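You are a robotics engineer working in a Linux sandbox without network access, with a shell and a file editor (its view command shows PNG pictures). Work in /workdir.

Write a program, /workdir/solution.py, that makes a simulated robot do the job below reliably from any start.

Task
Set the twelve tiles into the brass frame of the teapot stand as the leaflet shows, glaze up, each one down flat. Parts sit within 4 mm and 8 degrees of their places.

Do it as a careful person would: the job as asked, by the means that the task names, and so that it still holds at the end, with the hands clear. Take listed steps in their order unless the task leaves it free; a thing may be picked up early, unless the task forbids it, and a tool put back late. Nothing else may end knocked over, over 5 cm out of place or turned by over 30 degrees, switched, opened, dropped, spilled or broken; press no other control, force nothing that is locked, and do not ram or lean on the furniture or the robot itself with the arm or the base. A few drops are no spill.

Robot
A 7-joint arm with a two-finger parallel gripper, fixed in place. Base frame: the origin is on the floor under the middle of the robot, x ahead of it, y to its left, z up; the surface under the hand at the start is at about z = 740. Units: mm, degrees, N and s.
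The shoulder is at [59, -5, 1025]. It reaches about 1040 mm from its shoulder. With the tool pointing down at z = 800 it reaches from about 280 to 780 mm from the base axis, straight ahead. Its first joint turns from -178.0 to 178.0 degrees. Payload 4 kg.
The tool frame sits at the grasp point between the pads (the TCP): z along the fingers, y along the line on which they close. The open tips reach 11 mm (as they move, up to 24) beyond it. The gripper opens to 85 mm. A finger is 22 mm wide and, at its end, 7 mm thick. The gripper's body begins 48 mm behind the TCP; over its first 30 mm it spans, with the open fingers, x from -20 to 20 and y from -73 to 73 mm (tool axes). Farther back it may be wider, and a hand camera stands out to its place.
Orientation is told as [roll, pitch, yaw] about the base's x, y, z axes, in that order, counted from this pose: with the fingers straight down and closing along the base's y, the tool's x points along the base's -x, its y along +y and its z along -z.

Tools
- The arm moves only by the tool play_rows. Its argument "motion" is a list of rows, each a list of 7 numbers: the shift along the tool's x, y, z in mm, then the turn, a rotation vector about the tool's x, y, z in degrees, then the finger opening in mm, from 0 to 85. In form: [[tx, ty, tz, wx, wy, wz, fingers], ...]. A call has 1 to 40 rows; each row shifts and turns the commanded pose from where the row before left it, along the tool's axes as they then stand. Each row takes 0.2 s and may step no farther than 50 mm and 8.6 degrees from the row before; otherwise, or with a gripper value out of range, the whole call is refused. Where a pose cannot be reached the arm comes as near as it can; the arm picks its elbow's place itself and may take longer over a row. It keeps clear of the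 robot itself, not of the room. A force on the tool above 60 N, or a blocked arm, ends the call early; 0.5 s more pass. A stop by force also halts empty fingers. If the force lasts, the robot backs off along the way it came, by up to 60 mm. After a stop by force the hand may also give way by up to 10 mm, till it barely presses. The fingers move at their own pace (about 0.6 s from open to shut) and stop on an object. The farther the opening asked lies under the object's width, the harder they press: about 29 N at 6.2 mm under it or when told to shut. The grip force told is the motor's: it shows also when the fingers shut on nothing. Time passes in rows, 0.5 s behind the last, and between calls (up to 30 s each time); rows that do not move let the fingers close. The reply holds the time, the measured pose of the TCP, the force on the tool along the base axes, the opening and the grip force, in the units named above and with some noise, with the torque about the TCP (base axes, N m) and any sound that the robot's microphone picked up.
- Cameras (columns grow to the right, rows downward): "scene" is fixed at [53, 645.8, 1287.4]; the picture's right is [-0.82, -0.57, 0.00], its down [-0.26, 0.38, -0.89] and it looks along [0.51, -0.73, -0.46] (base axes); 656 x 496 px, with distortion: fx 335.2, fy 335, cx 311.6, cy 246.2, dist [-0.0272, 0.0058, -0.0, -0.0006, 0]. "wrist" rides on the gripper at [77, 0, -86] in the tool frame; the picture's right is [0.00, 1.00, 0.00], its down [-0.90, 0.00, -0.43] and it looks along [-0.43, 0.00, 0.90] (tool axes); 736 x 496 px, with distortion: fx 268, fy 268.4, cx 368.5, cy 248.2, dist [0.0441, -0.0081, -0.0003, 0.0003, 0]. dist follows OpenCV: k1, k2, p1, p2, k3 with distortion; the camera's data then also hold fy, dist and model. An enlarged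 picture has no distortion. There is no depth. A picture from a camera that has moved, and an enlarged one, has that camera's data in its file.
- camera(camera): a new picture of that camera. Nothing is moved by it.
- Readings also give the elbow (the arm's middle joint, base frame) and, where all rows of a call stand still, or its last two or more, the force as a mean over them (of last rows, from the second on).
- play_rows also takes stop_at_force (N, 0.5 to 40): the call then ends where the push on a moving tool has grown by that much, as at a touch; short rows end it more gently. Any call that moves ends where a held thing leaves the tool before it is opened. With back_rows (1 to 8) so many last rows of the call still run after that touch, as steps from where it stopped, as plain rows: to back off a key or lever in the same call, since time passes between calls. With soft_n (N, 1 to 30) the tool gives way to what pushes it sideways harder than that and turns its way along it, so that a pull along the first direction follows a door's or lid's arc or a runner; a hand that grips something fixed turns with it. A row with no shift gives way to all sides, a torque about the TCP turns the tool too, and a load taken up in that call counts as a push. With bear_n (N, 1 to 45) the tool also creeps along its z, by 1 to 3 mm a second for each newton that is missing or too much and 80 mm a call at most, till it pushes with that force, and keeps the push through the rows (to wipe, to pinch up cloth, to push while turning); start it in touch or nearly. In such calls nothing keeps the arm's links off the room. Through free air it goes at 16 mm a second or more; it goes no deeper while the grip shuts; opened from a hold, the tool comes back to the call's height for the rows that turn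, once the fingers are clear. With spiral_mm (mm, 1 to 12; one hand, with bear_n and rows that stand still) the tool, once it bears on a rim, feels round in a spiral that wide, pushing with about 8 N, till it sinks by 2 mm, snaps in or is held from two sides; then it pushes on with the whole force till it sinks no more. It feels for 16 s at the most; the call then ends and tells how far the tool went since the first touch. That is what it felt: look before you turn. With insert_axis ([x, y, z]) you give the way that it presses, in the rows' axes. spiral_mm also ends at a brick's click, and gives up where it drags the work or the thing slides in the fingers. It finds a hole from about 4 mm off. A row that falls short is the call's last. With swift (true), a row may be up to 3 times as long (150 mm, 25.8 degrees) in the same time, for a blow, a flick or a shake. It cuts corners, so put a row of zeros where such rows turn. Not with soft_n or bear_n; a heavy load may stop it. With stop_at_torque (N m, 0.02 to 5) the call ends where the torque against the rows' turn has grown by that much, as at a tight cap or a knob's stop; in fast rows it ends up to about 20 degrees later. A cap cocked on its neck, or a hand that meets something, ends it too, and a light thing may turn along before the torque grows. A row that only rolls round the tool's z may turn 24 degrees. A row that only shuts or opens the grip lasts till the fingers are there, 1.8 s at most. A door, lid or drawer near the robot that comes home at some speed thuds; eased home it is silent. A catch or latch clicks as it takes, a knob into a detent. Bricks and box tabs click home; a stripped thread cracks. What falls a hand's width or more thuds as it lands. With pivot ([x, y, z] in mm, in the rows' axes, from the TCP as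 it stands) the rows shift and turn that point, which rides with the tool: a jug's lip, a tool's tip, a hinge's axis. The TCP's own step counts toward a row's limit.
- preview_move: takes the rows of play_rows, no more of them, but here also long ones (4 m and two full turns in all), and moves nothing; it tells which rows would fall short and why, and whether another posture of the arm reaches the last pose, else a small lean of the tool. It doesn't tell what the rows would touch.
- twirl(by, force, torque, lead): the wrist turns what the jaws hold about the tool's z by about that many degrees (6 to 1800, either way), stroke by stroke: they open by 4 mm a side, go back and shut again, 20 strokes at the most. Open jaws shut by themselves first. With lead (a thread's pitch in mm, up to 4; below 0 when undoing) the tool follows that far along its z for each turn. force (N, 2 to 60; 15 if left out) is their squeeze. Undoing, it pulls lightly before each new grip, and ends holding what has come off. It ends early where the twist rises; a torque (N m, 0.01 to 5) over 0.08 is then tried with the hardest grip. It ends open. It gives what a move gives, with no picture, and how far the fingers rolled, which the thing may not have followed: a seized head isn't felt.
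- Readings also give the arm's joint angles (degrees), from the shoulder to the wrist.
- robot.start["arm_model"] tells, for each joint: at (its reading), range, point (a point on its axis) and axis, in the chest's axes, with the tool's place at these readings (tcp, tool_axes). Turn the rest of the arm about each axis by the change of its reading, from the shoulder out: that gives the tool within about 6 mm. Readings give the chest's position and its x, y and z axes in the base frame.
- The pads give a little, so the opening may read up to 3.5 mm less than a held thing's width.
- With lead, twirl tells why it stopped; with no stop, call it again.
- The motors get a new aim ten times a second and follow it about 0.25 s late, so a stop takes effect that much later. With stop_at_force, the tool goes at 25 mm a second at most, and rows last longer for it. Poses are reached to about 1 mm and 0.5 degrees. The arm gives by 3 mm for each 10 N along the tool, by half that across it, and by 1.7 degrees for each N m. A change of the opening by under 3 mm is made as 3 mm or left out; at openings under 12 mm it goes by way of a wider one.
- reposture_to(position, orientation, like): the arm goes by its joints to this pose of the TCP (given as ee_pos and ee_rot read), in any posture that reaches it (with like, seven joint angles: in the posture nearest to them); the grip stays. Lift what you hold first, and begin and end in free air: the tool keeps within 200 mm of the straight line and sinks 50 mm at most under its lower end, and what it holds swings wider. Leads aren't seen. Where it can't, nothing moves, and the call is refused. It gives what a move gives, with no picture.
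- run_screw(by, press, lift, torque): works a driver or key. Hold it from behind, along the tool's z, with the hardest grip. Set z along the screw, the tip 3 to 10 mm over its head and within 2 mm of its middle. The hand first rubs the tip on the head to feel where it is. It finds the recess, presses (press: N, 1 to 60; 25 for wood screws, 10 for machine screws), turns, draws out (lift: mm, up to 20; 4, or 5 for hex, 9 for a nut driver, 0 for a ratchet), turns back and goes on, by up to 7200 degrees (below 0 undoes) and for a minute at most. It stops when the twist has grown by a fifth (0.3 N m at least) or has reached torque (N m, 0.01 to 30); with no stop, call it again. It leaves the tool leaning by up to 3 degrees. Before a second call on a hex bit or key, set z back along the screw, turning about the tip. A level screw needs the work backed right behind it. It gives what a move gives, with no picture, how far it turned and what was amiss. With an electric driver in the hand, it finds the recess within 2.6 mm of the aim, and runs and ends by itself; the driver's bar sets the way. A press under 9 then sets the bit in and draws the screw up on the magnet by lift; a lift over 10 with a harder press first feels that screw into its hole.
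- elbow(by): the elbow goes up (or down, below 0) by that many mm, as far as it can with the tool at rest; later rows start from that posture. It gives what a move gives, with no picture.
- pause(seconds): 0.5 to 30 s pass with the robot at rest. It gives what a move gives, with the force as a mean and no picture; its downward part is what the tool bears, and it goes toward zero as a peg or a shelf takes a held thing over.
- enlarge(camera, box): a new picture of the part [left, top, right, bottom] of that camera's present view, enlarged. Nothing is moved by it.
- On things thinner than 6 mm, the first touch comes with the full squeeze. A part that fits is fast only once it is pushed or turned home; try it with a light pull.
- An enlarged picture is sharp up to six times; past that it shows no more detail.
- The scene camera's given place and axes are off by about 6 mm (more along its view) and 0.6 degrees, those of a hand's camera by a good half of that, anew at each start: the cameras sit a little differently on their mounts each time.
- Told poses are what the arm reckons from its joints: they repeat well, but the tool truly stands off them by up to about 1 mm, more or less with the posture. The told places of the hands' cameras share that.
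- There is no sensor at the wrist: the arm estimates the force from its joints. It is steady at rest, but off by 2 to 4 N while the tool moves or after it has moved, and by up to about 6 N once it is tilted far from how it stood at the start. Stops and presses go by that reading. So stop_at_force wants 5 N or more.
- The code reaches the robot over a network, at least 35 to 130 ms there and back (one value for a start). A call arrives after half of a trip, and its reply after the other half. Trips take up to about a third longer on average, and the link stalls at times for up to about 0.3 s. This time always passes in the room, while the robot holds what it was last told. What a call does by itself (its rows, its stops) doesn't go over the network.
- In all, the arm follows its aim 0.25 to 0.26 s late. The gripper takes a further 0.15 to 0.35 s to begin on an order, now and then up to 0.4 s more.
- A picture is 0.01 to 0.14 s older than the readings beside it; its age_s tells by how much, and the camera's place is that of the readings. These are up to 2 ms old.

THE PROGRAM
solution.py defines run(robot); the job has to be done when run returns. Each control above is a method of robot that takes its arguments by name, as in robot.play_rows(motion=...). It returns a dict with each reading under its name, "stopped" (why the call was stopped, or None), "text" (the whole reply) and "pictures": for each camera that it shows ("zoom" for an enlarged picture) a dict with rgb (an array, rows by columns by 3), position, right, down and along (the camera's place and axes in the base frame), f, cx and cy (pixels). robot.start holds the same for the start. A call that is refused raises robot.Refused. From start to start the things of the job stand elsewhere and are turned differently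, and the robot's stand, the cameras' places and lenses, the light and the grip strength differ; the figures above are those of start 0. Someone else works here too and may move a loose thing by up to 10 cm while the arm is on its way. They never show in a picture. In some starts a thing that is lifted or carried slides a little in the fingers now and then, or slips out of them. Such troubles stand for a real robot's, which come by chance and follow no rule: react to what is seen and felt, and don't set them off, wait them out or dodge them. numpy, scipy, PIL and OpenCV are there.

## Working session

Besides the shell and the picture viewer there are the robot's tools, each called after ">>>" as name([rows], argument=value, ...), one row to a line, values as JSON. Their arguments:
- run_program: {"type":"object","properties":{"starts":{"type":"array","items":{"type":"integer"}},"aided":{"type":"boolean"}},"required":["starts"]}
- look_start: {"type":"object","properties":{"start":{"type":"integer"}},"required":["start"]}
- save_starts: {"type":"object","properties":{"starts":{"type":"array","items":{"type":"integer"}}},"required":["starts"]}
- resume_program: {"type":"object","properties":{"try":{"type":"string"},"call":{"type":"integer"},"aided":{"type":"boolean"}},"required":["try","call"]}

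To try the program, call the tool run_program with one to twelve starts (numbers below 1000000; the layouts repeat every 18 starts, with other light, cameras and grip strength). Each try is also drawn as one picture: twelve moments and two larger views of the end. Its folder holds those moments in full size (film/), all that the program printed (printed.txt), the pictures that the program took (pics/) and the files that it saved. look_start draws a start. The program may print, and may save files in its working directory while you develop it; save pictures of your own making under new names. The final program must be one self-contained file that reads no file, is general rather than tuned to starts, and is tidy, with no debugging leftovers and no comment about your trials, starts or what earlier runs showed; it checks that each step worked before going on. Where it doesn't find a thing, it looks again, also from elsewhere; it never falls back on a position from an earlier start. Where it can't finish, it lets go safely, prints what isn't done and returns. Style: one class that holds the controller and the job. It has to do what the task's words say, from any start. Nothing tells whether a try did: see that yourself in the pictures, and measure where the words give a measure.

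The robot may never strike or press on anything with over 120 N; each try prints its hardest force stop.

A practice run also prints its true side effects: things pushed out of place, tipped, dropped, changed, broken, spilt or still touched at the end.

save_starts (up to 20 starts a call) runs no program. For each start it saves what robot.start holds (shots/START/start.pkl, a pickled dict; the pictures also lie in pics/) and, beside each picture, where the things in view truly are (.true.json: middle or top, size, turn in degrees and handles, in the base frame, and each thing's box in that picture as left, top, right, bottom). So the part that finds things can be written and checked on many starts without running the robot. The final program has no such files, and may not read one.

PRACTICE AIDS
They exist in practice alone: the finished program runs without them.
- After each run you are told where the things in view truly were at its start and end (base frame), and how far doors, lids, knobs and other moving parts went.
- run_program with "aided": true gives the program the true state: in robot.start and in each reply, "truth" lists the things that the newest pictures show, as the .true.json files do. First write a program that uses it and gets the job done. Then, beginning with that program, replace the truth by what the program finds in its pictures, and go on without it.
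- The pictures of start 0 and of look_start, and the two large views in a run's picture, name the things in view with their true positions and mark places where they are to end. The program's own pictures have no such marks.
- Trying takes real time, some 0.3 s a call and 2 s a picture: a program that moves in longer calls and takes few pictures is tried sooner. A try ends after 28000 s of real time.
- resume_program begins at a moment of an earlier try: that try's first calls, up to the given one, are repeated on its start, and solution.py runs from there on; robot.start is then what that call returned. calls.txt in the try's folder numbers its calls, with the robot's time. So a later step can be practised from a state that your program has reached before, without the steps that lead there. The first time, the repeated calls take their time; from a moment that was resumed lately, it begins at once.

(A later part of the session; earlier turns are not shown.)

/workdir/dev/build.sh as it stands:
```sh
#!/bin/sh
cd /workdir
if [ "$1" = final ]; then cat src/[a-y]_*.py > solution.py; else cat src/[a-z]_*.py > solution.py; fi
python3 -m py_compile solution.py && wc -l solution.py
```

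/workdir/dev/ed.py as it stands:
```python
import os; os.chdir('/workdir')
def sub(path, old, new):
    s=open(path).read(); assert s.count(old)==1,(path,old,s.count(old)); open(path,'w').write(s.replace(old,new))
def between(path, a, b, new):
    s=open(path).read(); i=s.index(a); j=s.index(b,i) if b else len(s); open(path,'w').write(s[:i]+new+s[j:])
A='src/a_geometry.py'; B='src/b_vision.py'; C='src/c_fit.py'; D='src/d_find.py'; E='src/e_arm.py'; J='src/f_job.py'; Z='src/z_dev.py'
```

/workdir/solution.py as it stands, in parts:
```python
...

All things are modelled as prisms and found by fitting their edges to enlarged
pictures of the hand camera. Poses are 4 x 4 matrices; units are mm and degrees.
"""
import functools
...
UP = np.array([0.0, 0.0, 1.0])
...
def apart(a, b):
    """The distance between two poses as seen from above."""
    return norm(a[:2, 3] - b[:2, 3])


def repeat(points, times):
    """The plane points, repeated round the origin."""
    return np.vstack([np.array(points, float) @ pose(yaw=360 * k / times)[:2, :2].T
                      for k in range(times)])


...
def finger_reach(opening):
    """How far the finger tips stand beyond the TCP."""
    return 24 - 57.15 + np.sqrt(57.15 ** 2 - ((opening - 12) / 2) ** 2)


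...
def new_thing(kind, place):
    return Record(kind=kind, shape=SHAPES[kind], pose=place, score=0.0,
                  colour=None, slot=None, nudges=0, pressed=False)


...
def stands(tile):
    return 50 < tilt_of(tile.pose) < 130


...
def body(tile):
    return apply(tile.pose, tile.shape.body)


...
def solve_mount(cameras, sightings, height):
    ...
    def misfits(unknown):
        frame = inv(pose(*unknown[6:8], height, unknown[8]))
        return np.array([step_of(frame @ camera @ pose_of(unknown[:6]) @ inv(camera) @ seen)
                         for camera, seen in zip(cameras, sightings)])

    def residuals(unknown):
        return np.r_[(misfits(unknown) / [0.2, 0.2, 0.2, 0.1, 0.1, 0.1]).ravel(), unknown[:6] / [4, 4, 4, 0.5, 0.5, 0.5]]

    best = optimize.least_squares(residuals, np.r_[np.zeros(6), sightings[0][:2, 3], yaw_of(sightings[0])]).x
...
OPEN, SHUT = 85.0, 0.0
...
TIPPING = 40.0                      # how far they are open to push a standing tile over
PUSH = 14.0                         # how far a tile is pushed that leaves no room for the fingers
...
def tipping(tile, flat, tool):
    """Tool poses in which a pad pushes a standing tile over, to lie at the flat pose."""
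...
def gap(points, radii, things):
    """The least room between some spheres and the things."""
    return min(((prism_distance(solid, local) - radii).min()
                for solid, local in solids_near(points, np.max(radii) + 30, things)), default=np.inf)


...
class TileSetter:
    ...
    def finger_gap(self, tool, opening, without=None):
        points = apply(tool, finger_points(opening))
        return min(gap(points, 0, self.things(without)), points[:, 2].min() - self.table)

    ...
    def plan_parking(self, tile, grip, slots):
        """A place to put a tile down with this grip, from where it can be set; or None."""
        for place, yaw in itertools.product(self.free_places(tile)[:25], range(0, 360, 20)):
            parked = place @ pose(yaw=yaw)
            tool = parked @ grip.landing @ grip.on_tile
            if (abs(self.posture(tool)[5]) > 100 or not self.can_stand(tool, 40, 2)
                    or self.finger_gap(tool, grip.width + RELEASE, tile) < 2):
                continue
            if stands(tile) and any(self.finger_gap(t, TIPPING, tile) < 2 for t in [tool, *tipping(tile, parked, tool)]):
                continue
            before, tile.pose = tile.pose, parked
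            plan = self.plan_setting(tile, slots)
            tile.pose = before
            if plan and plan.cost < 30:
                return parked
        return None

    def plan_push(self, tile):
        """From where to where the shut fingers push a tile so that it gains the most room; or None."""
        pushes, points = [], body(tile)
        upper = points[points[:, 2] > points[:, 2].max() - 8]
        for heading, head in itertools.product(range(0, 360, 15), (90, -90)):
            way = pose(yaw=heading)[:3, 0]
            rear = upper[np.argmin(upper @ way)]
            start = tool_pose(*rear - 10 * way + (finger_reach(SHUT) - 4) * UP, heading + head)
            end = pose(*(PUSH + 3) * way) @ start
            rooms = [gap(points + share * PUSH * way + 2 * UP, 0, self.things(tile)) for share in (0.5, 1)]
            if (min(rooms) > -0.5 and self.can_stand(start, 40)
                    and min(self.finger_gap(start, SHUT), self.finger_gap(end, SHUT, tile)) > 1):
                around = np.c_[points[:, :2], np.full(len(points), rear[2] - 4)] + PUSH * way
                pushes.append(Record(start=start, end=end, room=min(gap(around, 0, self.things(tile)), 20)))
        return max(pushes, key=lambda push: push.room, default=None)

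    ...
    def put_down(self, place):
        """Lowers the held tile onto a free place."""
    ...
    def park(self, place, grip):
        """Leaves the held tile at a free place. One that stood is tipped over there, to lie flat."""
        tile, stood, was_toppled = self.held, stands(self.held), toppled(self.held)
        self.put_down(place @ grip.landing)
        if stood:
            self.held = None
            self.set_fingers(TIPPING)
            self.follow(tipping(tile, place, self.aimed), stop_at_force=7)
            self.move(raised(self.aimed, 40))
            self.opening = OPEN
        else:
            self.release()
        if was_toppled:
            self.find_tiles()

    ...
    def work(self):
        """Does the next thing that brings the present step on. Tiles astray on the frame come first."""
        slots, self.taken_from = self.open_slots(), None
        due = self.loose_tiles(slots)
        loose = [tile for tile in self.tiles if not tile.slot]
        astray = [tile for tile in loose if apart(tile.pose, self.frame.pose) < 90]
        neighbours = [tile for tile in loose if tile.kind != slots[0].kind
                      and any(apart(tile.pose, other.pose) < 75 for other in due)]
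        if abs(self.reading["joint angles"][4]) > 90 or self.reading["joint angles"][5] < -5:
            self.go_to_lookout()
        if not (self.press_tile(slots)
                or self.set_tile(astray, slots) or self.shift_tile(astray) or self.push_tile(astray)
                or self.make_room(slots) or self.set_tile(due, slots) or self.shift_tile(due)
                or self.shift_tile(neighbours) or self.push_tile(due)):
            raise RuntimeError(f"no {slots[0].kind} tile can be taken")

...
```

View /workdir/my/m1.png

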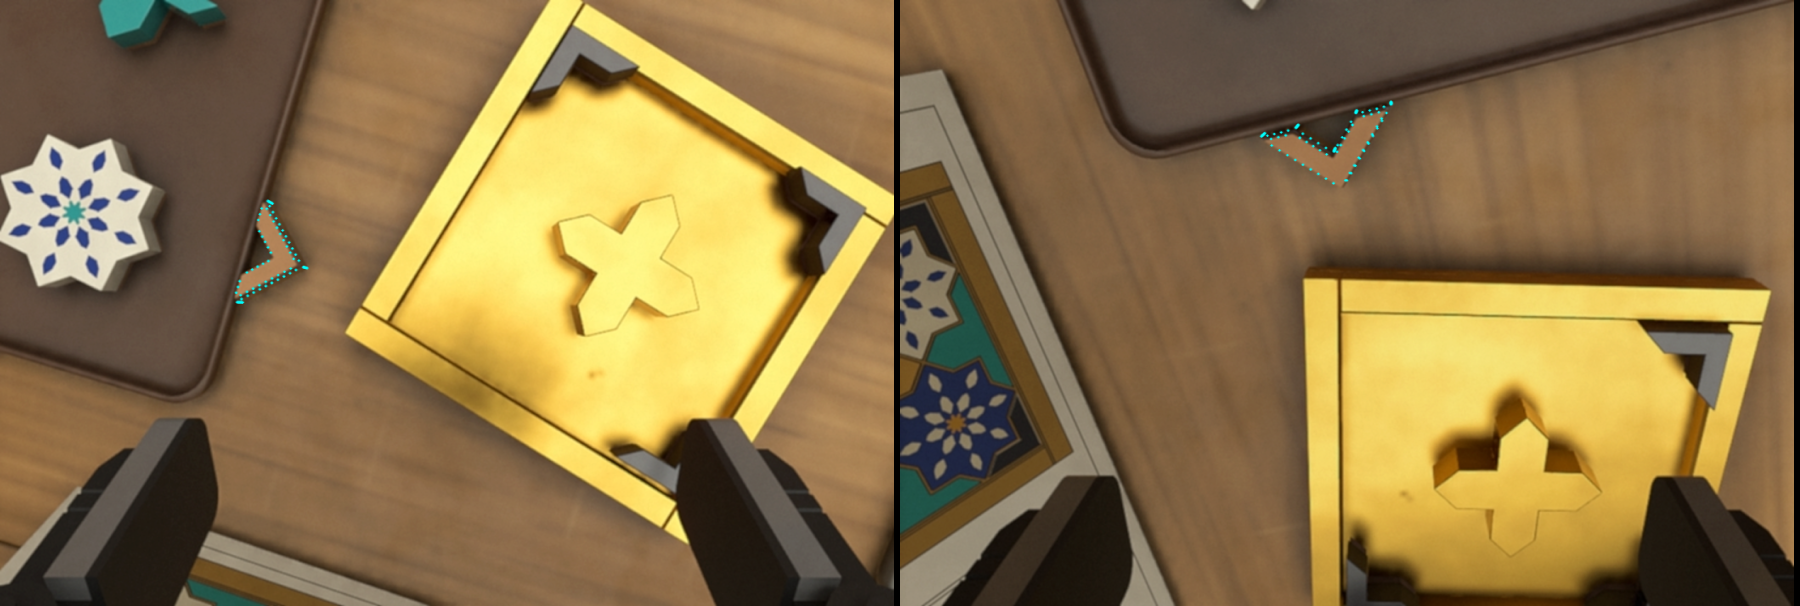

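```bash
cd /workdir; export OMP_NUM_THREADS=1 OPENBLAS_NUM_THREADS=1; PYTHONPATH=dev python3 - <<'EOF'
from ed import *
sub(J,'''        for heading, head in itertools.product(range(0, 360, 15), (90, -90)):
''','''        for depth, heading, head in itertools.product((4.0, 2.3), range(0, 360, 15), (90, -90)):
''')
sub(J,'(finger_reach(SHUT) - 4) * UP, heading + head)','(finger_reach(SHUT) - depth) * UP, heading + head)')
sub(J,'''                around = np.c_[points[:, :2], np.full(len(points), rear[2] - 4)] + PUSH * way
''','''                around = np.c_[points[:, :2], np.full(len(points), rear[2] - 6)] + PUSH * way
''')
sub(J,'''        neighbours = [tile for tile in loose if tile.kind != slots[0].kind
                      and any(apart(tile.pose, other.pose) < 75 for other in due)]
''','''        neighbours = [tile for tile in loose if tile.kind != slots[0].kind and not tile.parked
                      and any(gap(body(other), 0, [tile]) < 20 for other in due)]
''')
sub(J,'''        self.put_down(place @ grip.landing)
''','''        self.put_down(place @ grip.landing)
        tile.parked = True
''')
sub(A,'colour=None, slot=None, nudges=0, pressed=False)','colour=None, slot=None, nudges=0, pressed=False, parked=False)')
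EOF
dev/build.sh; python3 dev/t11.py 024_start14:177 019_start12:508; grep -n "EXP slip" runs/024_start14/log.txt | cut -c1-60; echo "STOP_AFTER = 4" >> solution.py
```

```text
1595 solution.py
024_start14:177 black corner [589. 233. 747.] t180 0.88 set=None grips=0 push=(array([  4., -16.]), np.float64(14.0)) 1s
019_start12:508 black corner [572. 108. 757.] t0 0.96 set=None grips=0 push=(array([-12., -12.]), np.float64(9.0)) 1s
175:[95 168s] EXP slip black 12 14 (575.80 150.40 800.60 y75
176:[95 168s] TROUBLE in work EXP slip
304:[165 315s] EXP slip black 5 8 (589.50 160.70 803.40 y-60
305:[165 315s] TROUBLE in work EXP slip
```

>>> resume_program(try="024_start14", call=165, aided=true)

```text
start 14: the program ran to its end; ended at 876 s after 207 calls; force stops 0; side effects: none; picture: runs/025_start14/film.png
truly, at the start (base frame, mm): brass tile frame middle [623.0, 104.0, 752.0], turned 75.0 degrees; black corner tile middle [831.0, -154.0, 747.0], turned -144.0 degrees; teal edge tile middle [650.0, -205.0, 751.0], turned 74.0 degrees; blue star tile middle [571.0, -201.0, 751.0], turned 77.0 degrees; black corner tile middle [730.0, 305.0, 751.0], turned 87.0 degrees; teal edge tile middle [663.0, 305.0, 751.0], turned 78.0 degrees; white star tile middle [584.0, 302.0, 751.0], turned 80.0 degrees; black corner tile middle [723.0, -108.0, 751.0], turned 92.0 degrees; teal edge tile middle [659.0, -105.0, 751.0], turned 93.0 degrees; yellow star tile middle [581.0, -96.0, 751.0], turned 96.0 degrees; black corner tile middle [803.0, 374.0, 747.0], turned -3.0 degrees; teal edge tile middle [663.0, 407.0, 751.0], turned 91.0 degrees; red star tile middle [584.0, 408.0, 751.0], turned 82.0 degrees; grey tile tray middle [642.0, -154.0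, 745.0], turned 85.0 degrees
truly, at the end (base frame, mm): brass tile frame middle [623.0, 104.0, 752.0], turned 75.0 degrees; black corner tile middle [567.0, 71.0, 756.0], turned -15.0 degrees; blue star tile middle [571.0, -201.0, 751.0], turned 77.0 degrees; black corner tile middle [658.0, 45.0, 756.0], turned 75.0 degrees; teal edge tile middle [666.0, 304.0, 751.0], turned 81.0 degrees; white star tile middle [584.0, 302.0, 751.0], turned 80.0 degrees; black corner tile middle [682.0, 138.0, 756.0], turned 165.0 degrees; teal edge tile middle [659.0, -105.0, 751.0], turned 93.0 degrees; yellow star tile middle [581.0, -96.0, 751.0], turned 96.0 degrees; black corner tile middle [591.0, 162.0, 756.0], turned -105.0 degrees; teal edge tile middle [663.0, 407.0, 751.0], turned 91.0 degrees; red star tile middle [584.0, 408.0, 751.0], turned 82.0 degrees; tile leaflet middle [378.0, 72.0, 873.0], turned 88.0 degrees; grey tile tray middle [642.0, -154.0, 745.0], turned 85.0 degrees; brown tile tray middle [650.0, 355.0, 745.0], turned 90.0 degrees
Looking again: the black corner had to be pushed free.
dev stop
calls 207 robot 876s real 896s
```

```bash
cd /workdir; grep -h "TOLD\|TOOK\|TROUBLE\|PARKED\|PUSHPLAN\|NUDGED\|EXP" runs/025_start14/log.txt | cut -c1-150; dev/build.sh; rm -rf /tmp/src_025; cp -r src /tmp/src_025
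```

```text
[74 526s] TOLD black (588.88 237.63 739.95 y134.8 t179.4) 0.84
[76 554s] PUSHPLAN (588.88 237.63 739.95 y134.8 t179.4) ('(566.17 247.47 776.48 y15.0 t180.0)', '(570.57 231.04 776.48 y15.0 t180.0)', np.float64(13.7
[81 564s] TROUBLE in work the black corner had to be pushed free
[94 586s] TOLD black (594.91 223.53 740.89 y148.7 t178.6) 0.90
[111 640s] TOOK black (595.07 223.03 740.90 y148.4 t178.6) grip 7.68 cost 132 lean 175 hold [ 6.21 -10.72 27.56]
[122 658s] TOLD black (620.29 321.76 744.06 y-89.9 t179.2) 0.86
[132 700s] PARKED (619.05 353.54 759.02 y90.0 t0.0)
[139 713s] TOOK black (620.16 322.41 744.06 y-90.3 t179.2) grip 7.68 cost 40 lean 160 hold [-3.35 10.57 32.03]
[152 733s] TOLD black (643.84 338.32 757.40 y-112.9 t90.1) 0.76
[162 773s] PARKED (619.05 353.54 759.02 y150.0 t0.0)
[167 783s] TOOK black (643.80 338.10 757.40 y-113.1 t90.1) grip 15.0 cost -31 lean 90 hold [-14.69 7.46 26.68]
[178 801s] TOLD black (635.37 354.93 758.98 y91.5 t0.0) 0.87
[188 842s] PARKED (634.05 353.54 759.02 y90.0 t0.0)
[195 858s] TOOK black (635.48 355.35 758.98 y91.6 t0.0) grip 40.4 cost -16 lean 0 hold [ 0.11 0.15 17.12]
1595 solution.py
```

View /workdir/runs/024_start13/film.png

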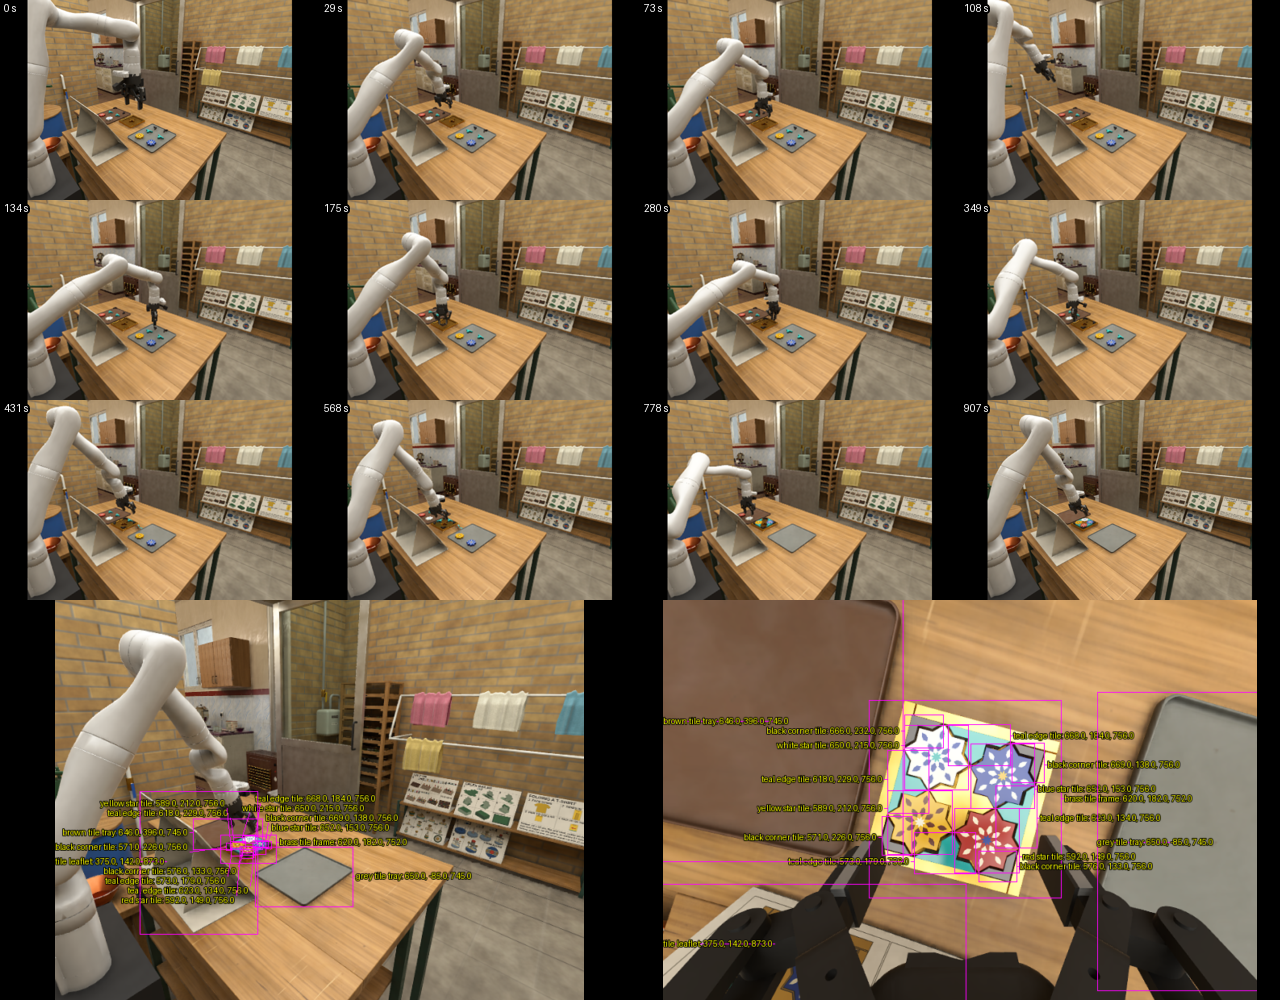

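```bash
cd /workdir; dev/build.sh final; awk 'length>120 {print FILENAME": "FNR": "length}' src/[a-y]_*.py; python3 -m pyflakes solution.py 2>&1 | head; python3 - <<'EOF'
import ast,re
s=open('/workdir/solution.py').read(); t=ast.parse(s)
names=[n.name for n in ast.walk(t) if isinstance(n,ast.FunctionDef)]+[x.id for n in t.body if isinstance(n,ast.Assign) for tg in n.targets for x in ast.walk(tg) if isinstance(x,ast.Name)]
names+=[a.asname or a.name for n in t.body if isinstance(n,(ast.Import,ast.ImportFrom)) for a in n.names]
print('once:',[n for n in names if len(re.findall(r'\b'+n+r'\b',s))<2])
for f in ast.walk(t):
    if isinstance(f,ast.FunctionDef):
        used={n.id for n in ast.walk(f) if isinstance(n,ast.Name) and isinstance(n.ctx,ast.Load)}
        st={n.id for n in ast.walk(f) if isinstance(n,ast.Name) and isinstance(n.ctx,ast.Store)}|{a.arg for a in f.args.args}
        u=st-used-{'_','self'}
        if u: print(f.name,u)
EOF
grep -n "#" solution.py | cut -c1-150; grep -n "open(\|print(" solution.py
```

```text
1503 solution.py
src/c_fit.py: 116: 121
src/f_job.py: 453: 121
python3.13: No module named pyflakes
once: ['__init__']
19:# ---------------------------------------------------------------- geometry
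140:# ------------------------------------------------------------------ shapes
228:TILE, GLAZE = 15.0, 10.5            # a tile's height, and how far the glaze runs down its sides
229:FRAME, RIM = 24.0, 6.5              # the frame's height, and how far its rim lies under the cross
250:# The leaflet's steps in their order. Its reader looks along the frame's y axis. The border tiles
251:# go a little towards the rim, which leaves more room for the stars.
259:HEIGHT_ERROR = {"corner": 3.2, "edge": 2.2, "star": 1.5}        # how well one picture tells a height
261:CLAY = ("red", "yellow")            # what a tile's bare underside passes for
327:# ------------------------------------------------------------------ vision
493:    stiffness = np.diag(1 / np.r_[spread, 0.1] ** 2)        # the seventh unknown widens the outline
639:# ------------------------------------------------------------ arm and hand
641:SHOULDER = np.array([60.0, 0, 0])   # as seen from the chest
643:REACH = 712.0                       # from the shoulder to the wrist, with the elbow still bent
647:RELEASE = 7.0                       # how much the fingers open to let a tile go
648:TIPPING = 40.0                      # how far they are open to push a standing tile over
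649:PUSH = 14.0                         # how far a tile is pushed that leaves no room for the fingers
650:HOVER = TILE + 8                    # how high over its seat a tile is carried
718:    if grip.holds == "tip":             # leaning pads reach deepest near their lower corner
761:        self.aimed, self.opening = self.tool, OPEN          # what the arm and the fingers were last told
766:        self.held = self.hold = self.taken_from = None      # a tile, its pose in the tool and before
768:        self.handled = None                                 # the tile that the hand went for last
771:    # ---- the room
795:    # ---- reach and room to move
853:    # ---- moving
965:    # ---- looking
1136:    # ---- planning
1231:    # ---- handling
1353:    # ---- the job
1490:                print(f"Looking again: {trouble}.")
1499:        print(f"Not set: {', '.join(empty)}." if empty else "All twelve tiles are set.")
```

```bash
cd /workdir; PYTHONPATH=dev python3 - <<'EOF'
from ed import *
sub(C,'''        return np.r_[(misfits(unknown) / [0.2, 0.2, 0.2, 0.1, 0.1, 0.1]).ravel(), unknown[:6] / [4, 4, 4, 0.5, 0.5, 0.5]]
''','''        return np.r_[(misfits(unknown) / np.repeat([0.2, 0.1], 3)).ravel(), unknown[:6] / np.repeat([4, 0.5], 3)]
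''')
sub(J,'''            if stands(tile) and any(self.finger_gap(t, TIPPING, tile) < 2 for t in [tool, *tipping(tile, parked, tool)]):
                continue
''','''            sweep = [tool, *tipping(tile, parked, tool)] if stands(tile) else []
            if any(self.finger_gap(stop, TIPPING, tile) < 2 for stop in sweep):
                continue
''')
sub(A,'''All things are modelled as prisms and found by fitting their edges to enlarged
pictures of the hand camera. Poses are 4 x 4 matrices; units are mm and degrees.
''','''The robot surveys the table and calibrates its hand camera on the frame. Then it sets
the corners, the edges and the stars, and checks the frame after each tile. Whenever a
check fails, it puts down what it holds and surveys again.

All things are modelled as prisms and found by fitting their edges to enlarged
pictures of the hand camera. Poses are 4 x 4 matrices; units are mm and degrees.
''')
s=open(C).read(); open(C,'w').write('\n# ----------------------------------------------------------------- fitting\n'+s)
s=open(D).read(); open(D,'w').write('\n# ----------------------------------------------------------------- finding\n'+s)
s=open(J).read(); open(J,'w').write('\n# ----------------------------------------------------------------- the job\n'+s)
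sub(J,'    # ---- the job\n','    # ---- what to do next\n')
EOF
dev/build.sh final; awk 'length>120' solution.py; grep -n -B3 -A3 "^# -----" solution.py | cut -c1-90 | head -70; tail -32 solution.py; md5sum solution.py; cp solution.py /tmp/final_a.py
```

```text
1514 solution.py
20-from scipy.spatial.transform import Rotation
21-
22-
23:# ---------------------------------------------------------------- geometry
24-
25-UP = np.array([0.0, 0.0, 1.0])
26-
--
141-    return result
142-
143-
144:# ------------------------------------------------------------------ shapes
145-
146-def lines(segments, pitch, weight=1.0, inset=0.0):
147-    """Samples of straight edges, in rows of point, direction, outward normal and weig
--
328-    return norm(apply(tile.pose, corners) - apply(target, corners), axis=1).max()
329-
330-
331:# ------------------------------------------------------------------ vision
332-
333-def make_view(picture, mount_error, opening):
334-    """A picture with its camera's corrected pose and the gripper that stands in it.""
--
405-    return [(best[i, j], pose(x[j], y[i], level, yaws[which[i, j]])) for i, j in peaks
406-
407-
408:# ----------------------------------------------------------------- fitting
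409-
410-def seen_edges(thing, view, others):
411-    """The edges that count and are not hidden; those of the upper face count most."""
--
527-    return pose_of(best[:6]), pose(*best[6:8], height, best[8]), norm(misfits(best)[:,
528-
529-
530:# ----------------------------------------------------------------- finding
531-
532-def find_frame(view, centre, half, level, others):
533-    """The frame that fits best within a rectangle, with its top about on that level; 
--
644-    return np.array(widths)
645-
646-
647:# ------------------------------------------------------------ arm and hand
648-
649-SHOULDER = np.array([60.0, 0, 0])   # as seen from the chest
650-UPPER_ARM, FOREARM, HAND = 420.8, 314.3, 309.5
--
760-                for solid, local in solids_near(points, margin, things)), default=0)
761-
762-
763:# ----------------------------------------------------------------- the job
764-
765-class TileSetter:
766-    """The controller and the job. A step that goes wrong raises RuntimeError."""
            self.calibrate()
            self.find_furniture()
        self.find_tiles()
        if any(apart(tile.pose, self.frame.pose) < 75 for tile in self.tiles):
            self.inspect()

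    def run(self):
        surveyed, troubles = False, 0
        for _ in range(50):
            try:
                if not surveyed:
                    self.survey()
                    surveyed = True
                if not self.open_slots():
                    break
                self.work()
                troubles = 0
            except (RuntimeError, self.robot.Refused) as trouble:
                print(f"Looking again: {trouble}.")
                if surveyed and self.taken_from is not None:
                    self.failed_grips.append(self.taken_from)
                surveyed, troubles = False, troubles + 1
                if troubles > 3:
                    break
        with suppress(RuntimeError, self.robot.Refused):
            self.let_go()
        empty = [f"{slot.colour} {slot.kind}" for slot in SLOTS if self.is_empty(slot)]
        print(f"Not set: {', '.join(empty)}." if empty else "All twelve tiles are set.")


def run(robot):
    TileSetter(robot).run()
16f70b82430083d7d2f29da5820746b1  solution.py
```

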